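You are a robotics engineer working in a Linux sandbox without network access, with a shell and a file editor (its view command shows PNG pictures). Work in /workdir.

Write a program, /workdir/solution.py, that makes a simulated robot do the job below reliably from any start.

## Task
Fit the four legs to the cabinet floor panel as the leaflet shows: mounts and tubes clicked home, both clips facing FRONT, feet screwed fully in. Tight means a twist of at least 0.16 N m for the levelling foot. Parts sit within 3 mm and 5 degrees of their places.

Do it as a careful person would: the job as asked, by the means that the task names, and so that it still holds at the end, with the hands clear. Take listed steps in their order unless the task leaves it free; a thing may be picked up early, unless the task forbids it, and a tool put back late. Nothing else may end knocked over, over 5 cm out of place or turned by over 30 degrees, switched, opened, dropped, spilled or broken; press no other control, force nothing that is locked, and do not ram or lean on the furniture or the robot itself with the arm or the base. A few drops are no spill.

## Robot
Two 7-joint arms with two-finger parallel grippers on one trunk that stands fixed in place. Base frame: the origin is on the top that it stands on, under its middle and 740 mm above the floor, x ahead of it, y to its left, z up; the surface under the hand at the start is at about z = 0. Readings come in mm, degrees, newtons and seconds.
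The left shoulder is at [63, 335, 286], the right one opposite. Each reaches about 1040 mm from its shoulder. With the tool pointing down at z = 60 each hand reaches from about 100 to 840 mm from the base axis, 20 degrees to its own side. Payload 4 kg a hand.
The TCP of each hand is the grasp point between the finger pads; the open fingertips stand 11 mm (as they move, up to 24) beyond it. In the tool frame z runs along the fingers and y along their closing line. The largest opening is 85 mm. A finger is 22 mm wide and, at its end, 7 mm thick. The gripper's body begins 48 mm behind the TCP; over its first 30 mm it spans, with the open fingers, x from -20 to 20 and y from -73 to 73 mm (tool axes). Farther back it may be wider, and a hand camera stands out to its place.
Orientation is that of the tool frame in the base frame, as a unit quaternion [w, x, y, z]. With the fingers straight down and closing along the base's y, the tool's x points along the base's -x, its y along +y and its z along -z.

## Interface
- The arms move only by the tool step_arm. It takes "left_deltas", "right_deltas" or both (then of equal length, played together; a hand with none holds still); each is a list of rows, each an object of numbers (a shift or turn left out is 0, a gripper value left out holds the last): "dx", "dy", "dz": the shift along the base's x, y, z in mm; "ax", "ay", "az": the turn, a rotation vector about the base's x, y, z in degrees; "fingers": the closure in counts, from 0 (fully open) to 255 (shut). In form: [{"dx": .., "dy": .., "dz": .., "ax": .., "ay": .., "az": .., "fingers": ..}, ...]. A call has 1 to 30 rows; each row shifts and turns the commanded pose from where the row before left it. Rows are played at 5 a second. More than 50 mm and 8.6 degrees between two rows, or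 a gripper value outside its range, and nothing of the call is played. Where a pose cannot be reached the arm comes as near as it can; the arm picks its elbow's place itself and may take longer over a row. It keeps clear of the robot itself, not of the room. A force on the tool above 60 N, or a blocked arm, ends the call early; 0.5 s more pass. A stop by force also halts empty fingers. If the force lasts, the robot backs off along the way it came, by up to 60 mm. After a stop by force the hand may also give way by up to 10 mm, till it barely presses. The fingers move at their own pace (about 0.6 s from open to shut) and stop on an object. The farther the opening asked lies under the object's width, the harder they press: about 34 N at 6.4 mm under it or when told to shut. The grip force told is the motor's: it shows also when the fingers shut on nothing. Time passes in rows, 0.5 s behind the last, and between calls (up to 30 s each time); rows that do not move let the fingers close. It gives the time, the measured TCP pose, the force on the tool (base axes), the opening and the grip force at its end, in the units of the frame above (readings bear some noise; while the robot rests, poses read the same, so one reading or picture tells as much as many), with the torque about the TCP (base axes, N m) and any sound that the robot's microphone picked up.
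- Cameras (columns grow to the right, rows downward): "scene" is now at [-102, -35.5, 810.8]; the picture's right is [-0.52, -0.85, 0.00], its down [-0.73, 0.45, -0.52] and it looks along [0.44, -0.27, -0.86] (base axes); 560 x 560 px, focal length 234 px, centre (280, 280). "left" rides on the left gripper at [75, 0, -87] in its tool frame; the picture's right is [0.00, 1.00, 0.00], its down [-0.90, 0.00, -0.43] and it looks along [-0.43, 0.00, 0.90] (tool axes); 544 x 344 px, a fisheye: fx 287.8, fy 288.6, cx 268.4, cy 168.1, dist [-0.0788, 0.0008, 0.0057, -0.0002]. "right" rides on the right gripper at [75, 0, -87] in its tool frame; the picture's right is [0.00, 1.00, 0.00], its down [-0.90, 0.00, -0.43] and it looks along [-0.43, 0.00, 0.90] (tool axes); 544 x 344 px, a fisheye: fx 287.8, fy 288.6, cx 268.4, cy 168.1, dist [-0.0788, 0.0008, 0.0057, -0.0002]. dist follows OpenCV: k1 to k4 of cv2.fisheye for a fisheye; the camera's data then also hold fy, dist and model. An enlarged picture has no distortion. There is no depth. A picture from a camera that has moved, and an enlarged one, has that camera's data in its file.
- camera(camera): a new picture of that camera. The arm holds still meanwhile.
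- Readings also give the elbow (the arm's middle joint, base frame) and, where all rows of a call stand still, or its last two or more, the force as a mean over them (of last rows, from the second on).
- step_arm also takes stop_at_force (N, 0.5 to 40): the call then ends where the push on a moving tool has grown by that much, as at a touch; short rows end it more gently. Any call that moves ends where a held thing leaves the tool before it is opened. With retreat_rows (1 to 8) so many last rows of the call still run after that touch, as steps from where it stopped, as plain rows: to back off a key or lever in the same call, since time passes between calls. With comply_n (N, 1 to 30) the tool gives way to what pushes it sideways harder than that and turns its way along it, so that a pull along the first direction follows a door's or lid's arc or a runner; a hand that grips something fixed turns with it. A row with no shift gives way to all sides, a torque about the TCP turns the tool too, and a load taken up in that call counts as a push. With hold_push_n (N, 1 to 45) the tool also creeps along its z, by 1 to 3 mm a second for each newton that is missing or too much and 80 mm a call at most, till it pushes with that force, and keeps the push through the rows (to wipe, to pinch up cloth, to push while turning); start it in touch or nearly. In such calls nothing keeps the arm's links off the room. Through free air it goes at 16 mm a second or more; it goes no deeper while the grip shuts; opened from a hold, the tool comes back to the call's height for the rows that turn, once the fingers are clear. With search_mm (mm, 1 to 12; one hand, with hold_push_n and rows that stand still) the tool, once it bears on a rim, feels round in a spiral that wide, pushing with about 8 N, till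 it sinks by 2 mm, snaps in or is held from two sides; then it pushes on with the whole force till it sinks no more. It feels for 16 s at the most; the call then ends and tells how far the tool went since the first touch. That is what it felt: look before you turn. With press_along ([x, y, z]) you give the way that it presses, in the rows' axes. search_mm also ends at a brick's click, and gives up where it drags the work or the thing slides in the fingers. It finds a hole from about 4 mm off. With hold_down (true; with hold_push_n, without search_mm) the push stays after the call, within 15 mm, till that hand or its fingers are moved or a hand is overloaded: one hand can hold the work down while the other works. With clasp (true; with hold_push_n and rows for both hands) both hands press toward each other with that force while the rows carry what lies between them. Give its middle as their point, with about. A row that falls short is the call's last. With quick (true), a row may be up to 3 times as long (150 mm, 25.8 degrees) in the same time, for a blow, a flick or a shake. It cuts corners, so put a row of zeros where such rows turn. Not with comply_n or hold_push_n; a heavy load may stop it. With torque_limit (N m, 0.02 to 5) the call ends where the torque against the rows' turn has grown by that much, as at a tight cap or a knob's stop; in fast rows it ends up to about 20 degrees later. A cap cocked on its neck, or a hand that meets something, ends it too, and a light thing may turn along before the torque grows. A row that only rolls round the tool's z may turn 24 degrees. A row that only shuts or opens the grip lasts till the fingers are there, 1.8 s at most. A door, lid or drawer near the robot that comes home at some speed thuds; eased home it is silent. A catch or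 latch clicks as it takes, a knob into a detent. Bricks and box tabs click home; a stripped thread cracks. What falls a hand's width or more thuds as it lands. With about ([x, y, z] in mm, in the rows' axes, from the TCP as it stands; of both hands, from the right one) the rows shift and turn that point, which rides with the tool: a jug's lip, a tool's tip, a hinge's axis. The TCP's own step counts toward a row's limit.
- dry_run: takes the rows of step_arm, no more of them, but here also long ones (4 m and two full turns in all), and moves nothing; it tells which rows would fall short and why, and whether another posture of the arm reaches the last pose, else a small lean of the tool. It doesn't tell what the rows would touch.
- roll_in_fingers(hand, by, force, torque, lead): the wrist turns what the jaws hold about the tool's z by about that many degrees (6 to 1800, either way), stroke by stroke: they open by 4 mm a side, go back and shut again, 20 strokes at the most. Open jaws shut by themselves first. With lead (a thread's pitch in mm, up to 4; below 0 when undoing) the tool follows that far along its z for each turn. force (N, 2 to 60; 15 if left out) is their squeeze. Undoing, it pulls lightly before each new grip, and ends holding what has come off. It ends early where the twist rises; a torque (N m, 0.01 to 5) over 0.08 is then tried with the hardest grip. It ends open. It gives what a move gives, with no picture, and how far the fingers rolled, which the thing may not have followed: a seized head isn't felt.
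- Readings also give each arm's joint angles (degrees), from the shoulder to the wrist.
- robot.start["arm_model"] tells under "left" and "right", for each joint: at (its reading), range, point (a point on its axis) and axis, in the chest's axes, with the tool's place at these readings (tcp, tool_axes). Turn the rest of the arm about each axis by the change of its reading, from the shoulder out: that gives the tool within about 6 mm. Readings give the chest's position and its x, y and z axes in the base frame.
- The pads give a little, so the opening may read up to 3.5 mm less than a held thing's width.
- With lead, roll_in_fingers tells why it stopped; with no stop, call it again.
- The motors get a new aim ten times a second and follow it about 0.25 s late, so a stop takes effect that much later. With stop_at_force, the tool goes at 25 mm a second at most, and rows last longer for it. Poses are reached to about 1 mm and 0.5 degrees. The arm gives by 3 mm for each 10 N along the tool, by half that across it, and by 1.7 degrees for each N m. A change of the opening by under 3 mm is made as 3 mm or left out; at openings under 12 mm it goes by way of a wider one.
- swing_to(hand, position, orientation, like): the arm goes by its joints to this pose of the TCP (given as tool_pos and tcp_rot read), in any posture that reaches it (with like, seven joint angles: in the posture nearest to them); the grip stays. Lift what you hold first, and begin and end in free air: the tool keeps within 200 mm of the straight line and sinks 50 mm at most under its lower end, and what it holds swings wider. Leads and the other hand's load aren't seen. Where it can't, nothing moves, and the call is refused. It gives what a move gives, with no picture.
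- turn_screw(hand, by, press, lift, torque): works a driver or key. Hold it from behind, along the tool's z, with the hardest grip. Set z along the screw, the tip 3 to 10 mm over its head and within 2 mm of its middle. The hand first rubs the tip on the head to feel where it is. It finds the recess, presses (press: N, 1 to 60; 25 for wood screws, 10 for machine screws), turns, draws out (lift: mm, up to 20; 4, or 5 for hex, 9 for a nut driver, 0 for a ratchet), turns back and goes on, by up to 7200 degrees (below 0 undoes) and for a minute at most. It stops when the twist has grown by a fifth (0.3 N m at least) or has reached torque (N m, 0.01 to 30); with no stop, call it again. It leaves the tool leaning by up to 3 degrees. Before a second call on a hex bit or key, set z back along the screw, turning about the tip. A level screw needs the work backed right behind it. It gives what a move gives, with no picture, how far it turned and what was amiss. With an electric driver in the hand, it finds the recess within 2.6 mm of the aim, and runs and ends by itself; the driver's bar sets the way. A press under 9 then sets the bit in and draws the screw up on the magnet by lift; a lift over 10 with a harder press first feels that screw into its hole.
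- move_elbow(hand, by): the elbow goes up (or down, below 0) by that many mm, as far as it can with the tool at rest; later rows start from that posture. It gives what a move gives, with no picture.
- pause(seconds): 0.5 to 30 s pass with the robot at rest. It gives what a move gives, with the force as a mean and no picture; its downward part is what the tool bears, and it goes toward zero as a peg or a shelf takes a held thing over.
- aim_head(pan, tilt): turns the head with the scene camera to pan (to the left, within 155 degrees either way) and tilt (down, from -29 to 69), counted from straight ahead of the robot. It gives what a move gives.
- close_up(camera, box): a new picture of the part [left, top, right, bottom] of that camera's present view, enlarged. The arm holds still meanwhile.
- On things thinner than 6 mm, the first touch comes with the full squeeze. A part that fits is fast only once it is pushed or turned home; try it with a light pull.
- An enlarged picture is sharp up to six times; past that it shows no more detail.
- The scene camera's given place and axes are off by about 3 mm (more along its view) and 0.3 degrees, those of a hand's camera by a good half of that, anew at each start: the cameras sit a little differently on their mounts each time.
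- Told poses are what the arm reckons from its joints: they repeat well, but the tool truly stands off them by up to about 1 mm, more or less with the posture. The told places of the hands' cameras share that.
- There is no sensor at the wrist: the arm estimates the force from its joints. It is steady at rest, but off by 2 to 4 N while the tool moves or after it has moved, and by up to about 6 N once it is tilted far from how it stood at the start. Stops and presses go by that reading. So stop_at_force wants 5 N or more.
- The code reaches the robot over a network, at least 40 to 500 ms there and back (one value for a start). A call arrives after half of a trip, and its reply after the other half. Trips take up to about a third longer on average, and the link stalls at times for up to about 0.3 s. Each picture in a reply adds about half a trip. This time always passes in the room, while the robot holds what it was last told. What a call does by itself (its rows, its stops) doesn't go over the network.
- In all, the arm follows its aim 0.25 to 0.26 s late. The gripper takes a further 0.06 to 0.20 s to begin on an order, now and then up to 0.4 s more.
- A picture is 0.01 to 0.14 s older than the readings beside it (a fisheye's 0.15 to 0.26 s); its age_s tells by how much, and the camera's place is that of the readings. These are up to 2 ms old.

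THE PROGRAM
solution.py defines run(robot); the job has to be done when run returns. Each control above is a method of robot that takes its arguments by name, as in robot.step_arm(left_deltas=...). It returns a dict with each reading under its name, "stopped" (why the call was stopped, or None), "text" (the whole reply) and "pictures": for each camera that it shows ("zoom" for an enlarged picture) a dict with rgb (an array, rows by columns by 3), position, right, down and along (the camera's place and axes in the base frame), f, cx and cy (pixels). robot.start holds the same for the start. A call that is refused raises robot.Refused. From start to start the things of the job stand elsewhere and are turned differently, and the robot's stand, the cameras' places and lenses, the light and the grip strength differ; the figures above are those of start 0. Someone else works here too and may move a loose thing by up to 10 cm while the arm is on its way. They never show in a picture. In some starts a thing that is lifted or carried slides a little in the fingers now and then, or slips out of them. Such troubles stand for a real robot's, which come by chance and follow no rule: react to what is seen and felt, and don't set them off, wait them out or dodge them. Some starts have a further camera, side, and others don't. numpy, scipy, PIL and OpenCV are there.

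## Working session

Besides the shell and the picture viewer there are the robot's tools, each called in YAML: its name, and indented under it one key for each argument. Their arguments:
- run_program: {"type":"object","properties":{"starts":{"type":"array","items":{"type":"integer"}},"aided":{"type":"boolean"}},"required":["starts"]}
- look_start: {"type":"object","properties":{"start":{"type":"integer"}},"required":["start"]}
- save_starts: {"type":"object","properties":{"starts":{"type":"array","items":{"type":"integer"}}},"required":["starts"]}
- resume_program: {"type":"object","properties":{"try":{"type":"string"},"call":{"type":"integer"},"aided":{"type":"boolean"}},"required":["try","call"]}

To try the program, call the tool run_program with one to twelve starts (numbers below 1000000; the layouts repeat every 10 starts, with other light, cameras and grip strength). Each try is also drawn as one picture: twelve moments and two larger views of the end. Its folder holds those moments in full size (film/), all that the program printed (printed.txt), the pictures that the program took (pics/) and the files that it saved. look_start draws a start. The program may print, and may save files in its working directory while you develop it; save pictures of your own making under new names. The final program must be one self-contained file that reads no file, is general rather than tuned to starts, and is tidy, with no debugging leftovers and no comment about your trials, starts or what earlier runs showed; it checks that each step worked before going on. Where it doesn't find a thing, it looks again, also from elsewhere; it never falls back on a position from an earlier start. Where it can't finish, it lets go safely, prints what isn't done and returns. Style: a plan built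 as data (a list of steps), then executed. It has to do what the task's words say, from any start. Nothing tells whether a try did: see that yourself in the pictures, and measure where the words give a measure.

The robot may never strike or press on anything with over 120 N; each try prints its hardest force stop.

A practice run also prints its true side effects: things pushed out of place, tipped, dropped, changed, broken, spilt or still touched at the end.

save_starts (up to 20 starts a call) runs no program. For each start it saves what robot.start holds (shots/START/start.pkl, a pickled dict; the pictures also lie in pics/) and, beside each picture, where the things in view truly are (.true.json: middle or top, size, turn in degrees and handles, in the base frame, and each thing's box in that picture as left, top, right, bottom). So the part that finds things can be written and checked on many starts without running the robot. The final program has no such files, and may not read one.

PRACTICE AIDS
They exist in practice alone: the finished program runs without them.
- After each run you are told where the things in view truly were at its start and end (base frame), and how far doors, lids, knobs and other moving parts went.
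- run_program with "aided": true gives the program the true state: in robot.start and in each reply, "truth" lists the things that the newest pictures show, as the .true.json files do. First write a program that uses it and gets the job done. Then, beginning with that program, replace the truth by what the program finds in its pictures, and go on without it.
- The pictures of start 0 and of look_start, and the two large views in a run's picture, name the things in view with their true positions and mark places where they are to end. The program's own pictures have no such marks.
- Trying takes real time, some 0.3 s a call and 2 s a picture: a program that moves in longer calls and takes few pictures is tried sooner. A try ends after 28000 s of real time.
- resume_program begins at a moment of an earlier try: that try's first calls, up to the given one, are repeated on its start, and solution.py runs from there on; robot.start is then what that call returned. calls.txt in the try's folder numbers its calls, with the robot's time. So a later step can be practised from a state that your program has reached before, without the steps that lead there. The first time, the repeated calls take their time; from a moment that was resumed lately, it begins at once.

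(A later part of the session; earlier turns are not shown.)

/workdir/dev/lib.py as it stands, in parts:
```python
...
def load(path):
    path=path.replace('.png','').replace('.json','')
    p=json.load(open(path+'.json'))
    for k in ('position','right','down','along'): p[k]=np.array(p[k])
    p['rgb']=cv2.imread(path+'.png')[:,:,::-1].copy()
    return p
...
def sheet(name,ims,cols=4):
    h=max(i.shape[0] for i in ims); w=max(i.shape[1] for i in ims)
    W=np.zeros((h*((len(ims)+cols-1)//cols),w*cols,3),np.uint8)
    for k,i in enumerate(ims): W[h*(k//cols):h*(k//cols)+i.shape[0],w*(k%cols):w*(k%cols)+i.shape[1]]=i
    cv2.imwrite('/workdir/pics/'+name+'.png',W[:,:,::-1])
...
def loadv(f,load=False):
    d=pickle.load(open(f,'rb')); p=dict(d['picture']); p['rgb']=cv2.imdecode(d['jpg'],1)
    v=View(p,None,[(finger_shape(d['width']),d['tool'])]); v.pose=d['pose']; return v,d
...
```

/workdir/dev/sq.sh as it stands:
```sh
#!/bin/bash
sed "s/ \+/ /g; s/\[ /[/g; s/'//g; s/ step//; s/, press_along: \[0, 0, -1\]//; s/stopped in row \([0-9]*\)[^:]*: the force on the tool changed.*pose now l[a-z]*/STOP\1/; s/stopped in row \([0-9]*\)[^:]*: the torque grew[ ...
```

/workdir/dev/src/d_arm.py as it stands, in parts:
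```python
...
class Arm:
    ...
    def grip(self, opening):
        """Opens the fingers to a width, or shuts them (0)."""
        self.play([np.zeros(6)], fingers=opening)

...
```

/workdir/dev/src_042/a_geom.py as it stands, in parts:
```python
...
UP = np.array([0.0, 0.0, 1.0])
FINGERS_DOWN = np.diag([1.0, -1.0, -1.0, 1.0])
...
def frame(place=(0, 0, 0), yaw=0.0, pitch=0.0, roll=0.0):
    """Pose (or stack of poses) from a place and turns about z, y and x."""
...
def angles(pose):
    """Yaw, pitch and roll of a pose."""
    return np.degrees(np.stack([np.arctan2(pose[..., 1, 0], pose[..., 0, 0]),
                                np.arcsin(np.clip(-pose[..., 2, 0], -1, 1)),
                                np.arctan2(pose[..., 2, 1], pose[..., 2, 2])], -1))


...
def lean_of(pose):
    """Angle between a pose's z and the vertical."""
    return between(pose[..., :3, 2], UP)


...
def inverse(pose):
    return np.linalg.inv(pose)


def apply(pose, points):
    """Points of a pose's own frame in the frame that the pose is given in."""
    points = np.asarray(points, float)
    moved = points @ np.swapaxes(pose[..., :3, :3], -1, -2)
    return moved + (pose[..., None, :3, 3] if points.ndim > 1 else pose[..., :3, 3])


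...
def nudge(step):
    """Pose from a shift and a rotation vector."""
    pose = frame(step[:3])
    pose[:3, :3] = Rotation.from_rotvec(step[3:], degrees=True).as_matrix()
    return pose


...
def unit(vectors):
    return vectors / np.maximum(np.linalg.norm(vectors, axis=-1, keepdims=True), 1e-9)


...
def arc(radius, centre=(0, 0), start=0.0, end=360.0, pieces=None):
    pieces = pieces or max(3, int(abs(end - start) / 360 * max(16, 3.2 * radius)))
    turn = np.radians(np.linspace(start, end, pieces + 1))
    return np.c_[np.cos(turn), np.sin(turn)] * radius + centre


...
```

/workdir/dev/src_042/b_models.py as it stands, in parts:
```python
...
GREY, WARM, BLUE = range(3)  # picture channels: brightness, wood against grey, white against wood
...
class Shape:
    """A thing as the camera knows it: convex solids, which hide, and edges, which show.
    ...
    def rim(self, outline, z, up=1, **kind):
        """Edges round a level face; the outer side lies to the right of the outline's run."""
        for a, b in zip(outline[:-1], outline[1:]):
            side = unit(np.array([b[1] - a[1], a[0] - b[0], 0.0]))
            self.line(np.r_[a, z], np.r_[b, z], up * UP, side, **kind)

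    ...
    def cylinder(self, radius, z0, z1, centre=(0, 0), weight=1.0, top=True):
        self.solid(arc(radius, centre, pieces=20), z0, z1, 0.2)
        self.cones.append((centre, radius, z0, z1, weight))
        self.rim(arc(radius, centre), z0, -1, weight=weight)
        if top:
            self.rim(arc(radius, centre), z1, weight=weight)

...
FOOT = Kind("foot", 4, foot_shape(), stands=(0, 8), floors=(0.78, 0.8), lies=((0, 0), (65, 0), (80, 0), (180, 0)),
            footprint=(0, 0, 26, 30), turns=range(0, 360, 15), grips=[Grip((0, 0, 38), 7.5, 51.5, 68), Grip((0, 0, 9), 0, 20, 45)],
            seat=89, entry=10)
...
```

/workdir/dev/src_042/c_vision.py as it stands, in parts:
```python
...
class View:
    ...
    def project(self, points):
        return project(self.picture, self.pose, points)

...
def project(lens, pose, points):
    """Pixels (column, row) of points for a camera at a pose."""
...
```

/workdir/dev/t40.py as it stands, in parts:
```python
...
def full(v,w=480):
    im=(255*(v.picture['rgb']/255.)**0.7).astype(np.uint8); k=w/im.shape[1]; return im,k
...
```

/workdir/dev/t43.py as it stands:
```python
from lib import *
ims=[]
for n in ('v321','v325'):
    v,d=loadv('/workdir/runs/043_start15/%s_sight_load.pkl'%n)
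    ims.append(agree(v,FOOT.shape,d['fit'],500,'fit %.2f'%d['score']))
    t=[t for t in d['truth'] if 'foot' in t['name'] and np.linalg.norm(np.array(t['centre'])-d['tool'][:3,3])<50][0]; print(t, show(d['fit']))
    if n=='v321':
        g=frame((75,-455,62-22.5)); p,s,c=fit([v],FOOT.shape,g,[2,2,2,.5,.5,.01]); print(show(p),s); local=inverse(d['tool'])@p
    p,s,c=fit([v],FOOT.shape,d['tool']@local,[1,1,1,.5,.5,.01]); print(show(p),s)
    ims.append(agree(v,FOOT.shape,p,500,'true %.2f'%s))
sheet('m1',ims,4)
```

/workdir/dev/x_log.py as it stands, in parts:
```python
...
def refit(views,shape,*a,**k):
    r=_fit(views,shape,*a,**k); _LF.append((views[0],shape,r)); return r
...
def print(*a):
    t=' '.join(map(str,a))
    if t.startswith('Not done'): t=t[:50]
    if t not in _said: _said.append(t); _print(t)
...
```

View /workdir/pics/m1.png

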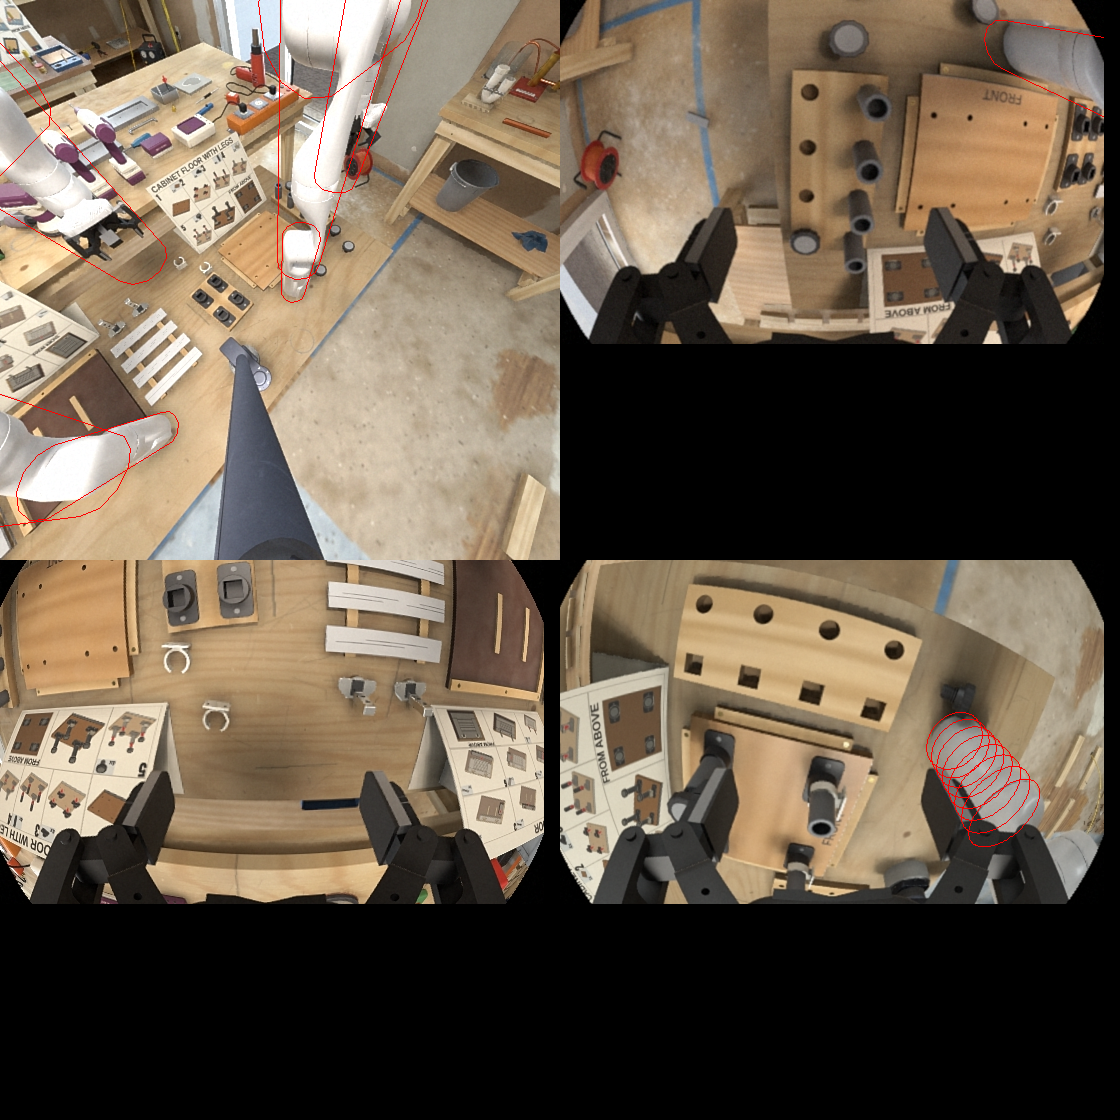

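```bash
cd /workdir/dev; export OMP_NUM_THREADS=1 OPENBLAS_NUM_THREADS=1
sed -i "s/'v321'/'v322'/g" t43.py; python3 t43.py
```

```text
{'name': 'levelling foot', 'centre': [75.0, -455.0, 62.0], 'size': [52.0, 52.0, 44.0], 'yaw': 129.0, 'tilt': 1, 'foot_top_z': [39.0, 85.0]} [  73.15 -460.91   36.27   -0.05   -0.04   -6.87]
[  74.79 -452.78   39.34    0.     -0.32   -0.12] 0.47365777167155315
[  74.93 -452.43   39.25    0.     -0.48   -0.12] 0.47926251016384475
{'name': 'levelling foot', 'centre': [405.0, -38.0, 169.0], 'size': [52.0, 52.0, 44.0], 'yaw': -21.0, 'tilt': 7, 'foot_top_z': [143.0, 196.0]} [ 405.71  -34.87  143.17 -150.11    0.21    0.41]
[ 407.61  -41.12  147.88 -150.08   -0.04    7.8 ] 0.5841453414677882
```

View /workdir/pics/m1.png

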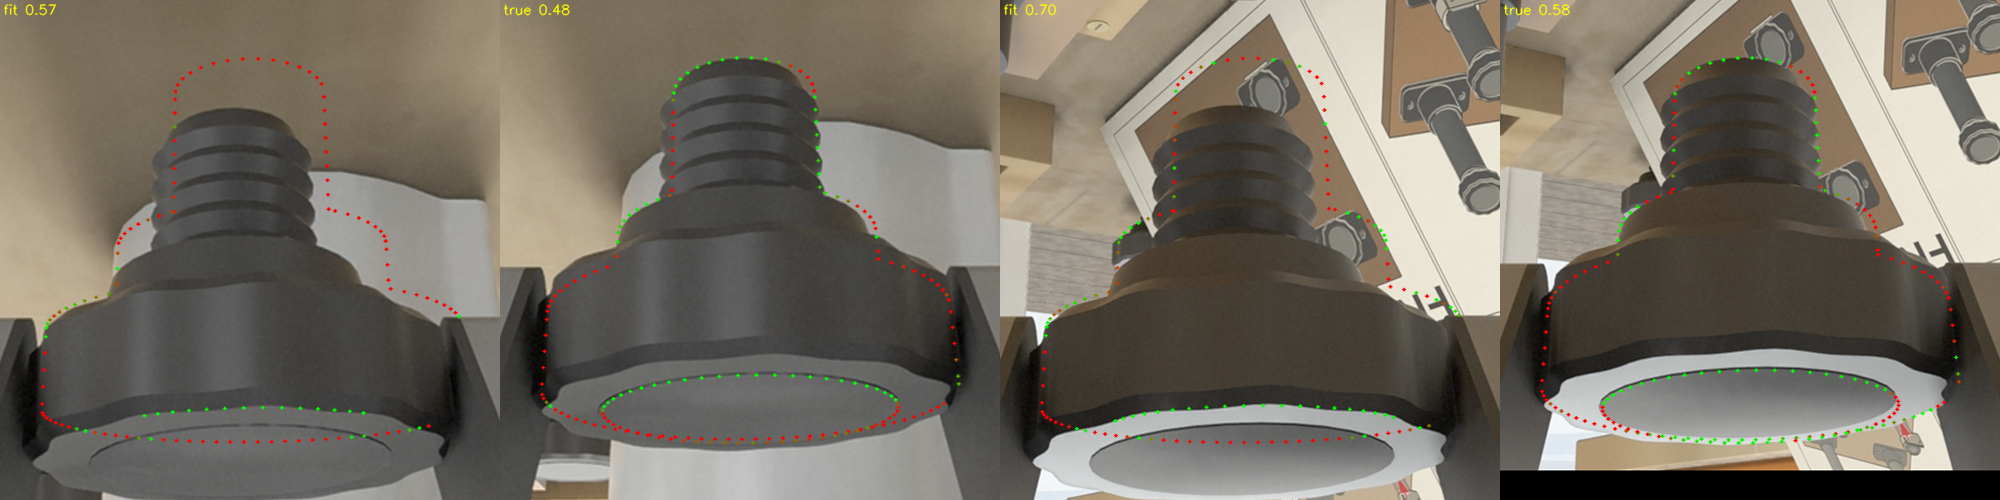

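```bash
cd /workdir/dev; export OMP_NUM_THREADS=1 OPENBLAS_NUM_THREADS=1
cat > t44.py <<'E'
from lib import *
import lib
# collect in-hand foot views with an upright true foot
S=[]
for f in sorted(glob.glob('/workdir/runs/0[34]*/v*_sight_load.pkl')):
    d=pickle.load(open(f,'rb'))
    if d.get('kind')!=['foot'] or not d['truth']: continue
    ts=[t for t in d['truth'] if 'foot' in t['name'] and np.linalg.norm(np.array(t['centre'])-d['tool'][:3,3])<35]
    if len(ts)!=1: continue
    S.append((f,round(float(angles(d['tool']@FINGERS_DOWN)[1])),ts[0]['tilt'],ts[0]['centre'],d['score'],float(lean_of(d['fit'])),apply(d['fit'],22.5*UP)-ts[0]['centre']))
pickle.dump(S,open('/tmp/feet.pkl','wb')); print(len(S))
for s in S:
    if abs(s[2]-s[5])>2 or np.linalg.norm(s[6])>2.5: print(s[0][14:-15],s[1],s[2],'%.2f %.1f'%s[4:6],s[6])
import collections; print(collections.Counter(int(round(s[1]/7.5)*7.5) for s in S))
E
python3 t44.py
```

```text
281
031_start21/v574 -14 3 0.93 0.8 [-1.03  0.1   0.04]
031_start26/v482 38 1 0.52 0.7 [-0.4   2.61 -0.73]
031_start26/v484 37 1 0.81 0.7 [-2.35 -1.01 -0.47]
037_start4/v084 45 0 0.74 2.2 [-0.79 -0.69  1.23]
037_start6/v092 38 1 0.68 0.4 [ 0.5  -2.89  0.05]
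038_start8/v123 37 0 0.82 0.1 [-2.49 -0.52 -0.66]
039_start21/v767 30 1 0.82 0.9 [-1.64  1.65 -1.04]
039_start24/v632 45 0 0.77 2.4 [-0.23  1.01  1.26]
039_start24/v634 43 2 0.76 0.4 [3.01 1.21 1.58]
041_start16/v385 38 1 0.70 0.9 [ 0.38  2.8  -2.3 ]
041_start16/v404 -17 62 0.74 58.6 [-0.74 -0.24  0.27]
041_start16/v407 42 4 0.61 0.5 [-1.52 -0.25  1.34]
042_start15/v351 38 0 0.60 6.3 [-0.32 -7.17 -2.59]
042_start17/v333 38 1 0.78 0.8 [-0.77  3.51 -0.67]
042_start22/v371 -10 62 0.69 57.3 [-0.77 -1.15  1.01]
042_start22/v373 47 5 0.67 1.0 [0.31 0.04 0.81]
043_start12/v405 10 49 0.93 45.3 [ 1.53 -0.83 -0.92]
043_start12/v407 -34 6 0.92 3.3 [ 1.68  0.5  -0.6 ]
043_start15/v322 38 1 0.57 6.9 [-1.86 -3.22 -3.39]
043_start15/v325 45 7 0.70 0.5 [ 0.56  3.22 -3.33]
043_start15/v332 44 7 0.67 0.1 [ 0.43  2.15 -4.86]
043_start15/v339 44 9 0.62 0.7 [ 0.56  2.71 -5.48]
Counter({0: 151, 37: 34, 15: 29, 30: 21, 45: 14, 7: 12, -15: 7, -22: 7, 22: 2, -52: 1, -7: 1, -37: 1, -30: 1})
```

```bash
cd /workdir/dev; export OMP_NUM_THREADS=1 OPENBLAS_NUM_THREADS=1
cat > t45.py <<'E'
from lib import *
import lib
S=[s for s in pickle.load(open('/tmp/feet.pkl','rb')) if s[2]<=1]
S=[s for i,s in enumerate(S) if s[1]>33 or i%5==0]
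D=[(loadv(s[0]),s) for s in S]
_edges=Shape.edges
def variant(kind):
    sh=Shape(38,60); w=kind['w']
    if kind['new']:
        sh.cylinder(9.3,0,2,weight=w*kind.get('tip',1),top=False); sh.cylinder(10.5,2.5,22,weight=w*0.5,top=False)
        sh.cylinder(17,22,32,weight=w,top=False); sh.cylinder(25.3,33.2,43,weight=0.3)
    else:
        sh.cylinder(10,0,22,weight=w,top=False); sh.cylinder(17,22,32,weight=w,top=False); sh.cylinder(25.3,33.2,43,weight=0.3)
    sh.rim(arc(18),45,mark=True,channel=GREY,sign=-1,weight=2.0)
    def edges(eye):
        rows=_edges(sh,eye); m=rows[:,9]==GREY
        face=unit(eye-rows[m,:3])[:,2]; rows[m,11]*=np.clip(face/kind['f'],0,1)**2; return rows
    sh.edges=edges; return sh
V=eval(sys.argv[1])
for kind in V:
    sh=variant(kind); R={}
    for (v,d),s in D:
        true=frame(np.array(s[3])-22.5*UP); axes=d['tool'].copy(); axes[:3,3]=apply(true,FOOT.grip.centre)
        for pert in ((0,0,0,0,0,0),(1.5,0,2,0,4,0)):
            g=axes@nudge(np.array(pert,float))@inverse(axes)@true
            p,sc,n=refit([v],sh,[g],[2,.7,2,.5,3,.01],axes)
            R.setdefault('45' if s[1]>41 else '38' if s[1]>33 else '30' if s[1]>18 else '0',[]).append((np.linalg.norm((p-true)[:2,3]),lean_of(p),abs(p-true)[2,3],sc))
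    print(kind)
    for k in sorted(R): r=np.array(R[k]); print('  ',k,len(r),'med',np.median(r,0),'max',r.max(0)[:3],'minscore %.2f'%r[:,3].min(),'tip>2:',(r[:,0]>2).sum())
E
(python3 t45.py "[dict(new=0,w=.3,f=.01),dict(new=0,w=.3,f=.6),dict(new=0,w=1,f=.6)]" > /tmp/a.txt & python3 t45.py "[dict(new=1,w=.5,f=.6),dict(new=1,w=1,f=.6),dict(new=1,w=1,f=.45,tip=2)]" > /tmp/b.txt; wait); cat /tmp/a.txt /tmp/b.txt
```

```text
{'new': 0, 'w': 0.3, 'f': 0.01}
   0 80 med [0.6  0.47 0.43 0.93] max [1.4  1.23 1.62] minscore 0.46 tip>2: 0
   30 12 med [0.49 0.25 0.19 0.83] max [0.58 0.43 0.59] minscore 0.82 tip>2: 0
   38 64 med [1.95 0.61 0.62 0.8 ] max [9.13 7.31 4.01] minscore 0.28 tip>2: 31
   45 8 med [3.08 2.46 1.15 0.63] max [6.45 5.   1.36] minscore 0.39 tip>2: 4
{'new': 0, 'w': 0.3, 'f': 0.6}
   0 80 med [0.6  0.47 0.42 0.93] max [1.65 1.23 1.62] minscore 0.46 tip>2: 0
   30 12 med [1.57 0.99 0.39 0.73] max [1.77 1.16 0.93] minscore 0.71 tip>2: 0
   38 64 med [1.74 1.96 0.66 0.57] max [4.4  5.43 3.47] minscore 0.29 tip>2: 27
   45 8 med [3.73 3.1  0.78 0.52] max [7.47 5.   1.46] minscore 0.46 tip>2: 5
{'new': 0, 'w': 1, 'f': 0.6}
   0 80 med [0.78 0.48 0.53 0.93] max [3.08 1.68 2.01] minscore 0.45 tip>2: 4
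   30 12 med [2.23 1.25 0.58 0.69] max [2.53 1.31 1.08] minscore 0.67 tip>2: 10
   38 64 med [2.05 1.86 0.61 0.58] max [3.54 2.31 1.47] minscore 0.52 tip>2: 32
   45 8 med [0.88 1.36 1.63 0.59] max [1.69 1.77 1.79] minscore 0.55 tip>2: 0
{'new': 1, 'w': 0.5, 'f': 0.6}
   0 80 med [0.65 0.49 0.4  0.93] max [2.03 1.27 1.5 ] minscore 0.45 tip>2: 2
   30 12 med [0.68 0.68 0.31 0.76] max [1.1  0.77 0.7 ] minscore 0.74 tip>2: 0
   38 64 med [1.13 1.89 0.69 0.61] max [4.53 2.42 1.97] minscore 0.54 tip>2: 6
   45 8 med [1.04 2.13 1.57 0.6 ] max [3.73 4.45 2.04] minscore 0.53 tip>2: 2
{'new': 1, 'w': 1, 'f': 0.6}
   0 80 med [0.67 0.55 0.41 0.93] max [2.2  1.96 1.5 ] minscore 0.45 tip>2: 2
   30 12 med [0.89 0.74 0.34 0.75] max [1.25 0.82 0.74] minscore 0.72 tip>2: 0
   38 64 med [1.05 1.68 0.63 0.61] max [5.08 2.28 1.71] minscore 0.54 tip>2: 6
   45 8 med [1.1  1.03 1.84 0.63] max [4.   4.32 1.97] minscore 0.57 tip>2: 2
{'new': 1, 'w': 1, 'f': 0.45, 'tip': 2}
   0 80 med [0.78 0.58 0.43 0.93] max [3.16 2.42 2.2 ] minscore 0.44 tip>2: 9
   30 12 med [1.08 0.57 0.49 0.81] max [1.47 0.75 0.94] minscore 0.79 tip>2: 0
   38 64 med [1.66 0.62 0.54 0.67] max [5.51 2.34 2.21] minscore 0.58 tip>2: 21
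   45 8 med [1.3  0.84 1.9  0.65] max [3.96 4.32 2.05] minscore 0.58 tip>2: 3
```

```bash
cd /workdir/dev; export OMP_NUM_THREADS=1 OPENBLAS_NUM_THREADS=1
cat > t46.py <<'E'
from lib import *
S=[s for s in pickle.load(open('/tmp/feet.pkl','rb')) if s[2]<=1 and 28<s[1]<40 and s[4]>0.79 and np.linalg.norm(s[6])<1.3]
print([(s[0][14:-15],s[1]) for s in S])
ims=[]
for s in [S[i] for i in eval(sys.argv[1])]:
    v,d=loadv(s[0]); p=d['fit']; im=(255*(v.picture['rgb']/255.)**0.55).astype(np.uint8)
    px=v.edges(FOOT.shape,p)[1]; c=(px.max(0)+px.min(0))/2; h=(px.max(0)-px.min(0)).max()*0.55; size=660; k=size/(2*h); M=np.array([[k,0,size/2-k*c[0]],[0,k,size/2-k*c[1]]])
    out=cv2.warpAffine(im,M,(size,size),flags=cv2.INTER_CUBIC)
    for r,z in eval(sys.argv[2]):
        for q in v.project(apply(p,np.c_[arc(r,pieces=60),np.full(61,z)])):
            q=M@np.r_[q,1]; cv2.circle(out,(int(q[0]*16),int(q[1]*16)),14,(255,0,0),-1,cv2.LINE_AA,4)
    ims.append(out)
sheet('m1',ims,3)
E
python3 t46.py "[0,3,-1]" "[(10,0),(17,22),(25.3,33.2),(18,45)]"
```

```text
[('031_start20/v621', 30), ('031_start20/v623', 30), ('037_start1/v084', 30), ('039_start20/v897', 30), ('039_start20/v899', 30), ('039_start29/v616', 38), ('039_start29/v618', 37), ('041_start11/v606', 30), ('041_start11/v608', 30), ('041_start12/v569', 30), ('041_start12/v571', 30), ('041_start16/v389', 38), ('042_start10/v378', 30), ('042_start10/v380', 30), ('042_start11/v388', 30), ('042_start11/v390', 29), ('043_start12/v425', 30), ('043_start12/v427', 30), ('043_start19/v444', 30)]
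```

View /workdir/pics/m1.png

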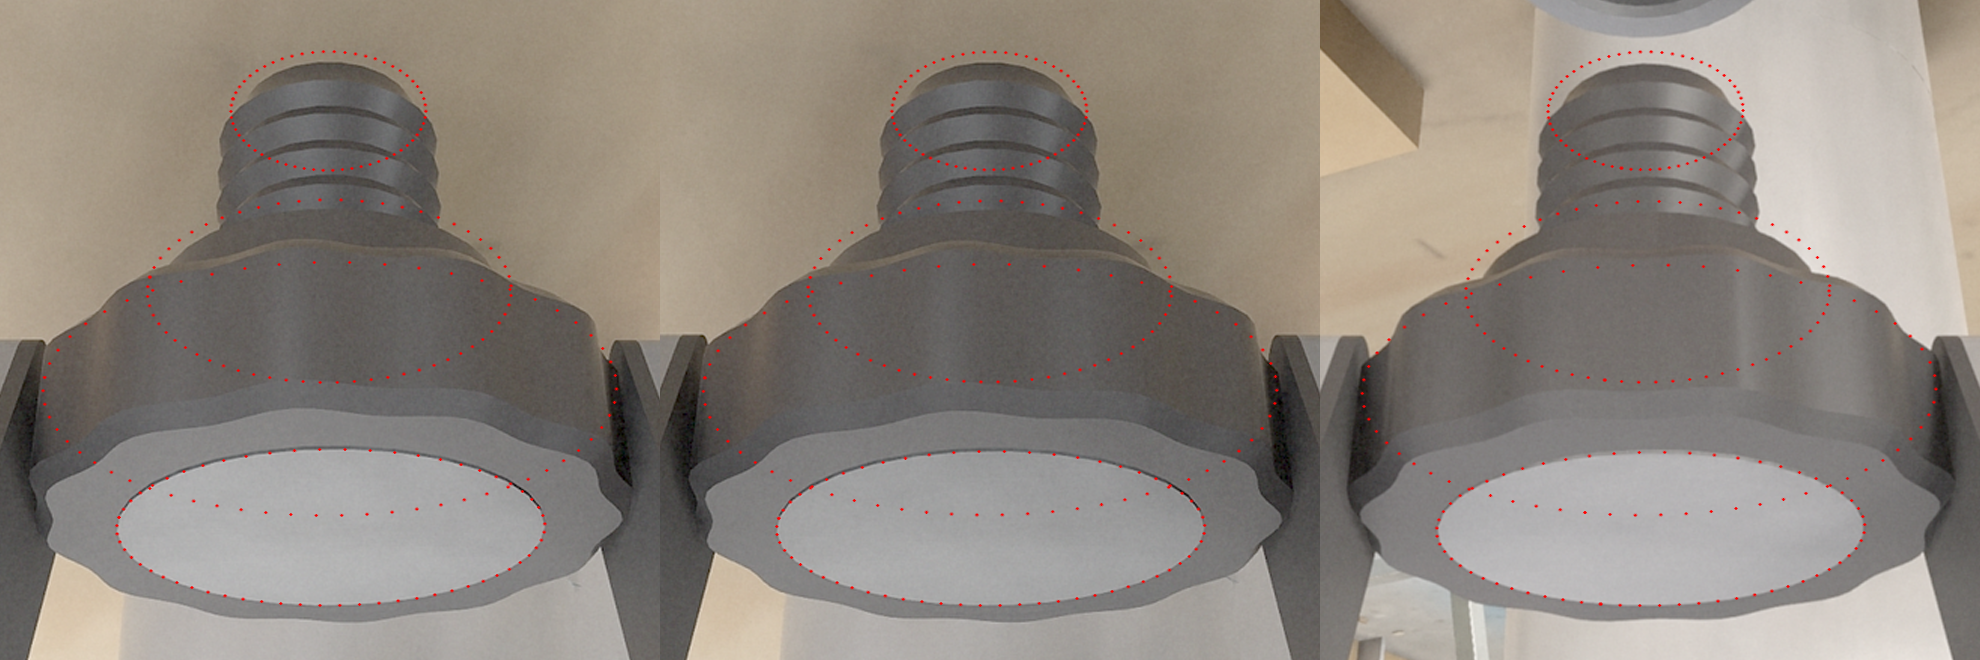

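```bash
cd /workdir/dev; export OMP_NUM_THREADS=1 OPENBLAS_NUM_THREADS=1
cat > t47.py <<'E'
from lib import *
S=[s for s in pickle.load(open('/tmp/feet.pkl','rb')) if s[2]<=1 and 20<s[1]<33 and s[4]>0.79 and np.linalg.norm(s[6])<1.5]
D=[loadv(s[0]) for s in S]
def score(r,z,span):
    out=[]
    for v,d in D:
        p=d['fit']; e=apply(inverse(p),v.eye); a0=np.arctan2(e[1],e[0]); a=a0+np.radians(np.r_[np.linspace(-span[1],-span[0],12),np.linspace(span[0],span[1],12)])
        P=lambda dr,dz: v.project(apply(p,np.c_[(r+dr)*np.cos(a),(r+dr)*np.sin(a),np.full(len(a),z+dz)])).astype(np.float32)[None]
        g=lambda q: cv2.remap(v.channels[WARM],q,None,cv2.INTER_LINEAR)
        out.append(np.mean(np.clip(g(P(.25,-.2))-g(P(-.25,.2)),-.3,.3)))
    return np.mean(out)
for name,rs,zs,span in (('tip',np.arange(7,10.6,.25),np.arange(-1.5,3,.25),(0,55)),('collar',np.arange(14,18.1,.25),np.arange(20,25,.25),(40,62)),('crest',np.arange(9,11.6,.25),np.arange(1,5,.25),(65,100))):
    M=np.array([[score(r,z,span) for r in rs] for z in zs]); k=np.argsort(-M.ravel())[:6]
    print(name,[(float(rs[i%len(rs)]),float(zs[i//len(rs)]),round(float(M.ravel()[i]),3)) for i in k])
E
python3 t47.py
```

```text
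tip [(8.75, 0.0, 0.263), (7.5, -1.0, 0.262), (7.75, -0.75, 0.262), (9.0, 0.25, 0.262), (8.0, -0.5, 0.262), (8.25, -0.25, 0.261)]
collar [(14.75, 20.75, 0.253), (15.0, 21.0, 0.253), (14.75, 21.0, 0.25), (15.0, 21.25, 0.25), (15.25, 21.25, 0.25), (15.25, 21.5, 0.249)]
crest [(11.0, 4.0, 0.285), (11.0, 4.25, 0.284), (11.0, 3.75, 0.283), (11.0, 4.5, 0.282), (10.75, 4.0, 0.279), (11.0, 4.75, 0.279)]
```

```bash
cd /workdir/dev; export OMP_NUM_THREADS=1 OPENBLAS_NUM_THREADS=1
python3 - <<'E'
s=open('t45.py').read()
s=s.replace("sh.cylinder(9.3,0,2,weight=w*kind.get('tip',1),top=False); sh.cylinder(10.5,2.5,22,weight=w*0.5,top=False)","sh.cylinder(8.75,0,4,weight=w*kind.get('tip',1),top=False); sh.cylinder(10.8,3.8,22,weight=w*kind.get('st',1),top=False)")
s=s.replace("sh.cylinder(17,22,32,weight=w,top=False); sh.cylinder(25.3,33.2,43,weight=0.3)\n    else","sh.cylinder(15.8,22,32,weight=w,top=False); sh.cylinder(25.3,32.5,43,weight=0.3)\n    else")
open('t45.py','w').write(s)
E
(python3 t45.py "[dict(new=1,w=.3,f=.01),dict(new=1,w=1,f=.01),dict(new=1,w=.5,f=.45)]" > /tmp/a.txt & python3 t45.py "[dict(new=1,w=.5,f=.6),dict(new=1,w=1,f=.45),dict(new=1,w=.5,f=.45,tip=3)]" > /tmp/b.txt; wait); cat /tmp/a.txt /tmp/b.txt
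```

```text
{'new': 1, 'w': 0.3, 'f': 0.01}
   0 80 med [0.6  0.46 0.44 0.93] max [1.56 1.28 1.54] minscore 0.46 tip>2: 0
   30 12 med [0.33 0.35 0.28 0.9 ] max [0.58 0.56 0.67] minscore 0.89 tip>2: 0
   38 64 med [0.82 0.59 0.42 0.88] max [9.42 7.45 4.22] minscore 0.37 tip>2: 7
   45 8 med [1.3  2.35 1.59 0.85] max [5.67 2.91 2.42] minscore 0.64 tip>2: 3
{'new': 1, 'w': 1, 'f': 0.01}
   0 80 med [0.59 0.49 0.44 0.93] max [1.57 1.28 1.54] minscore 0.46 tip>2: 0
   30 12 med [0.31 0.38 0.31 0.91] max [0.64 0.63 0.7 ] minscore 0.90 tip>2: 0
   38 64 med [0.85 0.48 0.38 0.89] max [2.13 1.27 1.85] minscore 0.61 tip>2: 2
   45 8 med [1.04 2.25 1.48 0.84] max [3.61 3.08 2.05] minscore 0.75 tip>2: 1
{'new': 1, 'w': 0.5, 'f': 0.45}
   0 80 med [0.6  0.47 0.44 0.93] max [1.57 1.28 1.54] minscore 0.46 tip>2: 0
   30 12 med [0.33 0.36 0.26 0.87] max [0.61 0.59 0.66] minscore 0.86 tip>2: 0
   38 64 med [0.78 0.96 0.67 0.77] max [1.88 2.2  1.75] minscore 0.67 tip>2: 0
   45 8 med [2.59 2.49 1.82 0.74] max [5.49 3.   2.31] minscore 0.67 tip>2: 4
{'new': 1, 'w': 0.5, 'f': 0.6}
   0 80 med [0.6  0.48 0.44 0.93] max [1.57 1.28 1.54] minscore 0.46 tip>2: 0
   30 12 med [0.37 0.39 0.18 0.83] max [0.6  0.57 0.63] minscore 0.82 tip>2: 0
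   38 64 med [0.75 1.75 0.84 0.77] max [2.34 2.28 1.98] minscore 0.69 tip>2: 4
   45 8 med [2.59 2.47 1.83 0.73] max [5.49 3.   2.31] minscore 0.67 tip>2: 4
{'new': 1, 'w': 1, 'f': 0.45}
   0 80 med [0.59 0.49 0.44 0.93] max [1.57 1.28 1.54] minscore 0.46 tip>2: 0
   30 12 med [0.32 0.39 0.28 0.88] max [0.64 0.63 0.67] minscore 0.87 tip>2: 0
   38 64 med [0.82 0.98 0.67 0.81] max [1.94 2.2  1.74] minscore 0.71 tip>2: 0
   45 8 med [1.03 2.26 1.56 0.77] max [3.87 3.11 2.09] minscore 0.73 tip>2: 2
{'new': 1, 'w': 0.5, 'f': 0.45, 'tip': 3}
   0 80 med [0.59 0.49 0.44 0.93] max [1.59 1.28 1.54] minscore 0.46 tip>2: 0
   30 12 med [0.28 0.38 0.29 0.88] max [0.63 0.62 0.69] minscore 0.87 tip>2: 0
   38 64 med [0.84 0.99 0.67 0.8 ] max [2.   2.16 1.76] minscore 0.64 tip>2: 1
   45 8 med [1.42 2.28 1.59 0.78] max [5.54 2.83 2.22] minscore 0.75 tip>2: 3
```

```bash
cd /workdir/dev; export OMP_NUM_THREADS=1 OPENBLAS_NUM_THREADS=1
awk '/INJECT clip/{n=1} n' ../runs/043_start16/log.txt | grep -v "move r\|swin" | sed 's/ J [-0-9 ]*/ /; s/ T \[[^]]*\]//; s/tube([^ ]* //; s/ount([^ ]* //; s/stopped in row/ST/'| ./sq.sh 150 | sed -n '4,48p'
```

```text
 565.8 #262 l 5 [261.3 -274.8 203.7 0.7 -0.9 -0. ] F [-0.7 1.9 1.4] w 0.0 23 tube(296,-275,73)0/0
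 565.8 LOOK_ROUND clip 
 567.4 #263 l 1 [261.3 -274.8 203.1 0.7 -0.9 -0. ] F [-0.7 1.9 1.5] w 85.2 0 tube(296,-275,73)0/0
 571.7 #264 l 18 [253.8 -288.2 290. -120.4 -14.9 0.2] F [1.9 1.1 0.8] w 85.2 0 tube(296,-275,73)0/0
 571.7 blobs clip 206,-154/131 216,-492/223 95,-118/227 357,-501/247 35,-162/252
 574.9 #266 l 7 [209.9 -154.8 190.7 -149.7 -15. 0.1] F [0.7 0.9 1.9] w 85.2 0 
 576.6 #267 move l 0 {hand: left, by: 18.01} [209.6 -155. 190.3 -149.7 -15. -0. ] F [1.5 1.4 1.7] w 85.2 0 
 582.3 #269 l 23 [244.7 -143.1 186. 14.9 -0.1 -0. ] F [1.9 0.4 1.1] w 85.2 0 
 582.3 locate clip [206.8 -154.9 28. ] -> [247.2 -194.5 35.3] lean 95 s 0.00 11s 
 598.1 #271 l 24 [272.5 542.3 330.3 45. 0.3 -0. ] F [1.4 0.6 1.1] w 85.2 0 
 603.7 #273 r 1 [60.1 -629.6 329.4 -89.8 0.2 -0.1] F [-0.6 0. 0.6] w 85.2 0 
 607.2 #274 r 14 [256.5 -492.3 184.9 0. 0.3 0. ] F [-0.4 0.2 0.8] w 85.2 0 
 611.2 #276 r 14 [217. -533.5 184.4 -89.7 -0.1 0.1] F [-0.9 0.2 0.1] w 85.2 0 
 611.2 locate clip [216.7 -492.8 28. ] -> [266.9 -530.7 13.4] lean 104 s 0.00 15s 
 628.6 #278 r 30 [173. -114. 190.2 144. -13.2 -0.1] F [-0.5 0.2 -0.5] w 85.2 0 
 630.6 #279 r 6 [97.3 -118.2 191.6 179.6 -15.3 0. ] F [-1.3 0.9 -0.8] w 85.2 0 
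 638.0 #281 r 30 [165.4 -613.6 312.4 -54.3 -1.8 0.2] F [-0.8 0.3 -0.1] w 85.2 0 
 639.9 #282 r 6 [59.7 -629.6 330.6 -90. -0.1 0.2] F [-0.9 0.9 0.5] w 85.2 0 
 644.9 #283 r 21 [172.9 -97.9 168.7 14.9 15.3 -0.3] F [-1.5 0.3 -0.8] w 85.2 0 
 646.8 locate clip [95.9 -118.2 28. ] -> [57.4 -147.8 31. ] lean 108 s 0.26 24s 
 662.2 #286 r 18 [357.3 -500.7 190.1 -104.8 -14.9 0.1] F [-1.6 0.3 -0.5] w 85.2 0 foot(338,-476,30)-88/0
 668.0 #288 r 23 [377. -466.7 183.7 60.1 0. -0.3] F [-1.8 0.3 -0.3] w 85.2 0 foot(418,-473,30)-88/0 foot(338,-476,30)-88/0
 668.0 locate clip [357.1 -501.8 28. ] -> [326.6 -534.1 41.7] lean 92 s 0.21 15s foot(338,-476,30)-88/0
 682.4 #290 r 19 [37.3 -162.5 190.3 -165.1 -15. 0.4] F [-1.3 0.4 -1.1] w 85.2 0 clip(32,-159,21)-113/90
 688.2 #292 r 23 [105. -123.6 169. 30.1 15.1 -0.2] F [-0.1 -0.2 0.1] w 85.2 0 
 691.2 locate clip [35.4 -163. 28. ] -> [33.2 -155. 20.9] lean 88 s 0.70 15s clip(32,-159,21)-113/90
 691.2 ===== slide the front right clip on call 294
 691.2 choose right [47.9 -161.3 20.2 66.8 0.7 -87.8] grasp [-15. 45. 0.] cost 320.5 
 691.2 TURN_OVER 
 707.8 #295 r 21 [60.1 -629.5 330.7 -90.3 -0.1 0.2] F [-1.3 1.1 -0.7] w 85.2 0 
 713.5 #297 l 1 [272.7 542.4 330.5 45. 0.3 -0. ] F [0.9 -0.1 0.5] w 62.4 0 
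 719.7 #298 l 27 [42.1 -164.5 94.6 -23.7 24.6 -0.8] F [-0.3 -0.1 0.5] w 62.4 0 clip(32,-159,21)-113/90
 719.7 sight [46.8 -161.1 22. 67.3 0.7 -87.8] d [-1.1 0.1 1.8 0. -0. 0.6] s 0.61 n 116
 721.4 #300 l 2 [42.3 -163.4 86.3 -23.1 24.7 -0.8] F [0. 0.3 1.1] w 62.4 0 clip(32,-159,21)-113/90
 724.4 #301 l 11 {stop_at_f: 12} [42.3 -164.5 36.6 -22.7 24.7 -0.7] F [1.3 0.5 1.3] w 62.4 0 clip(32,-159,21)-113/90
 726.2 #302 l 1 [42.3 -164.7 36.9 -22.7 24.7 -0.9] F [1.4 0.5 1.6] w 46.0 29 clip(32,-160,21)-104/90
 728.4 #303 l 7 [42.1 -165. 76.7 -22.7 24.7 -0.9] F [-0.1 0.7 1.1] w 46.0 28 clip(32,-160,61)-106/90
 728.4 LAY_DOWN 
 733.4 #304 l 21 [355.6 -177.6 95.2 -150. 22.7 0.2] F [0.7 -0.5 -0.6] w 46.0 29 clip(366,-172,80)64/92
 735.2 #305 move l 0 {hand: left, by: 32.29} [355.2 -177.4 94.7 -150. 22.7 0.2] F [0. -0.2 -1.1] w 46.0 29 clip(366,-172,79)64/92
 737.4 #306 l 5 {stop_at_f: 8} [355.3 -177.7 62.6 -150. 22.5 -0.3] F [1.5 0.2 0.4] w 46.0 29 clip(366,-172,47)50/92
 739.8 #307 l 9 {stop_at_f: 6} [355.3 -177.8 56.4 -149.6 22.5 -0.4] F [0.1 -0.4 2.1] w 46.0 28 ST 8 (left hand): the force on the tool changed by as m
 741.2 #308 l 1 [355.4 -177.8 56.2 -149.6 22.5 -0.4] F [0.4 -0.6 1.2] w 62.8 0 clip(366,-172,40)121/90
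 743.1 #309 l 6 [355.5 -178.1 116.2 -149.6 22.5 -0.4] F [0.6 -1.8 0.6] w 62.8 0 clip(366,-172,40)121/90
 744.5 #310 l 1 [355.5 -178. 115.9 -149.6 22.6 -0.3] F [0.6 -1.8 0.6] w 85.2 0 clip(366,-172,40)121/90
```

```bash
cd /workdir/dev; export OMP_NUM_THREADS=1 OPENBLAS_NUM_THREADS=1
grep -B9 -A6 "heard: pop" ../runs/043_start19/log.txt | sed 's/ J [-0-9 ]*/ /; s/stopped in row/ST/'| ./sq.sh 220
```

```text
 632.8 #262 r 11 {stop_at_f: 12} [390.1 -700.8 87.4 45.3 7.3 0.1] F [-1. 0.5 0.8] T [-0.09, -0.24, 0.19] w 56.3 0 tube(390,-702,55)-90/0
 634.8 #263 r 1 [390. -700.8 87.5 45.3 7.2 -0.1] F [-0.9 0.3 1.6] T [-0.05, -0.25, 0.16] w 33.9 36 tube(390,-702,55)-90/0
 637.2 #264 r 7 [390.2 -700.6 127.7 45.3 7.2 -0.1] F [0.1 -0.5 -2.1] T [0.11, 0.2, 0.0] w 33.9 36 tube(390,-701,95)-90/0
 637.2 L tube [0.4 -0.1 -8.8 45.5 7.1 -0.4] s 0.75 n 172
 643.1 #266 r 20 [227.6 -542.5 149.6 -44.3 7. -0.4] F [-1. -1.5 -2.8] T [0.09, -0.41, 0.11] w 33.9 36 tube(227,-542,117)-179/0
 643.1 L tube [0.3 -0.1 -8.8 45.1 7. -0.5] s 0.72 n 173
 643.1 sight [195.1 -574.5 19.4 90.3 -0. 0. ] d [-0.3 0.2 0.4 0. 0. 0.4] s 0.92 n 225
 647.1 #269 r 7 [195.5 -575.1 128.3 -44.7 7. -0.5] F [-2.5 -1.8 -1.5] T [0.33, -0.36, 0.35] w 33.9 37 tube(195,-575,96)-180/0 ount(196,-575,28)-90/0
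 649.7 #270 r 12 {stop_at_f: 8} [195.7 -575.2 122.7 -44.7 7. -0.5] F [-1.3 -0.6 -1.4] T [0.16, -0.23, 0.46] w 33.9 37 ST 8 (right hand): the force on the tool changed by as muc tube(196,-575,90)-180/0 ount(196,-575,28)-9
 668.4 #271 r 5 {hold_push: 12, search_mm: 2.5} [197.2 -574.8 106.5 -44.1 7.1 -0.2] F [0.3 4.8 9.2] T [0.01, 0.01, 0.13] w 33.9 36 heard: pop tube(197,-575,74)-179/0 ount(197,-574,28)-90/0
 670.4 #272 r 5 {hold_push: 12.0} [197.3 -575.1 106.4 -44.7 7.2 -0.2] F [0.8 5.3 11.9] T [0.03, -0.03, 0.18] w 33.9 36 tube(197,-575,74)-180/1 ount(197,-574,28)-90/0
 672.3 #273 r 5 {hold_push: 21.0} [196.8 -574.8 105.7 -44.6 7.1 -0.3] F [-1.2 7.7 20.4] T [0.07, -0.01, 0.22] w 33.9 36 heard: snap, snap tube(197,-574,73)-179/0 ount(196,-574,28)-90/0
 673.8 #274 r 3 {hold_push: 8} [196.8 -574.9 105.7 -44.7 7.2 -0.3] F [0.1 5.8 7.1] T [0.02, -0.03, 0.22] w 33.9 36 tube(197,-574,73)-179/0 ount(196,-574,28)-90/0
 675.8 #275 r 1 [196.7 -574.7 105.6 -44.6 7.1 -0.3] F [-1. 0.1 0.4] T [-0.18, 0.03, 0.19] w 56.3 0 tube(196,-574,73)-179/0 ount(196,-574,28)-90/0
 678.0 #276 r 6 [196.2 -576.7 163.4 -44.6 7.1 -0.3] F [-2.7 0.3 -1. ] T [-0.17, -0.26, 0.08] w 56.3 0 tube(196,-574,73)-179/0 ount(196,-574,28)-90/0
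 678.0 ===== slide the front left clip on call 276
```

```bash
cd /workdir/dev; export OMP_NUM_THREADS=1 OPENBLAS_NUM_THREADS=1
awk '/#310 /{n=1} n' ../runs/043_start16/log.txt | grep -v "move r\|move l\|swin" | sed 's/ J [-0-9 ]*/ /; s/ T \[[^]]*\]//; s/tube([^ ]* //; s/ount([^ ]* //; s/stopped in row/ST/'| ./sq.sh 170 | sed -n '2,26p'; ls ../runs/043_start16/l3*.pkl
```

```text
 746.9 #311 l 8 [371.2 -174.8 203.2 -135. -15.4 0.3] F [2.8 1.5 0.7] w 85.2 0 clip(366,-172,40)121/90
 754.3 #314 l 23 [402.9 -155.9 196.7 30.1 0.1 -0.2] F [2.4 -0.9 1.3] w 85.2 0 clip(366,-172,40)121/90
 754.3 locate clip [368.7 -176.2 40. ] -> [368.9 -175.8 42.1] lean 90 s 0.68 17s clip(366,-172,40)121/90
 754.3 ===== slide the front right clip on call 315
 754.3 choose right [355.2 -184. 42.1 -58.9 -0.9 -89.9] grasp [-15. 45. 0.] cost 323.6 
 754.3 TURN_OVER 
 767.3 #316 l 1 [403. -155.8 196.7 30. 0.1 -0.2] F [2.3 -1. 1.2] w 62.4 0 clip(366,-172,40)121/90
 773.1 #317 l 25 [361. -174.4 118.1 -149.1 0.1 1.1] F [2.2 0. 0.9] w 62.4 0 clip(366,-172,40)121/90
 773.1 sight [354. -184.4 41.7 -59.9 -0.9 -89.9] d [-1.2 -0.4 -0.4 0. 0. -1. ] s 0.86 n 101
 774.8 #319 l 2 [360. -176. 107.1 -149.5 0.1 1.2] F [2.2 0.3 0.8] w 62.4 0 clip(366,-172,40)121/90
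 777.7 #320 l 11 {stop_at_f: 12} [360. -174.5 57.7 -149.9 -0.1 0.9] F [-0.3 -1. -0.1] w 62.4 0 clip(366,-172,40)121/90
 779.4 #321 l 1 [360.1 -174.5 58. -149.9 -0.1 0.9] F [-0.2 -1.1 0.1] w 46.4 28 clip(366,-172,40)114/90
 781.6 #322 l 7 [359.9 -174. 97.9 -149.9 -0.1 0.9] F [0.2 -0.7 0.8] w 46.4 28 clip(366,-171,80)113/90
 781.6 LAY_DOWN 
 784.3 #323 l 10 [363. -182.4 95.9 -90.3 -0. 0. ] F [-0.1 0.2 0.6] w 46.4 28 clip(364,-176,78)14/90
 786.6 #324 l 5 {stop_at_f: 8} [363.7 -181.7 64.2 -90.3 -0.3 -0.3] F [0.1 1. 0.3] w 46.4 29 clip(365,-176,47)38/90
 789.1 #325 l 9 {stop_at_f: 6} [364.1 -182.4 57.8 -89.8 -0.3 -0.3] F [0.7 0.3 1.4] w 46.4 29 ST 9 (left hand): the force on the tool changed by as much clip(365,-176,40)4
 790.4 #326 l 1 [364.1 -182.3 57.7 -89.8 -0.3 -0.3] F [0.9 0.1 0.7] w 62.8 0 clip(365,-176,40)-180/90
 792.4 #327 l 6 [364.3 -182.2 117.8 -89.8 -0.3 -0.3] F [2. 1. 0.1] w 62.8 0 clip(365,-176,40)-180/90
 793.6 #328 l 1 [364.3 -182.2 117.6 -89.8 -0.3 -0.3] F [2. 0.9 0.2] w 84.8 0 clip(365,-176,40)-180/90
 795.9 #329 l 8 [370.9 -175.4 203.1 -134.8 -15. 0.4] F [0.6 -0.8 -0.2] w 84.8 0 clip(365,-176,40)-180/90
 801.7 #331 l 23 [402.8 -155.4 196.6 30.1 0. -0.5] F [1.5 -0.5 0.3] w 84.8 0 clip(365,-176,40)-180/90
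 801.7 locate clip [368.7 -176.2 40. ] -> [369.1 -176.1 40.4] lean 89 s 0.69 18s clip(365,-176,40)-180/90
 801.7 ===== slide the front right clip on call 332
 801.7 choose right [369.1 -192.1 40.1 -0. -0.8 -89.2] grasp [-15. 45. 0.] cost 322.4 
../runs/043_start16/l315.pkl
../runs/043_start16/l332.pkl
../runs/043_start16/l347.pkl
../runs/043_start16/l359.pkl
../runs/043_start16/l371.pkl
../runs/043_start16/l384.pkl
../runs/043_start16/l396.pkl
```

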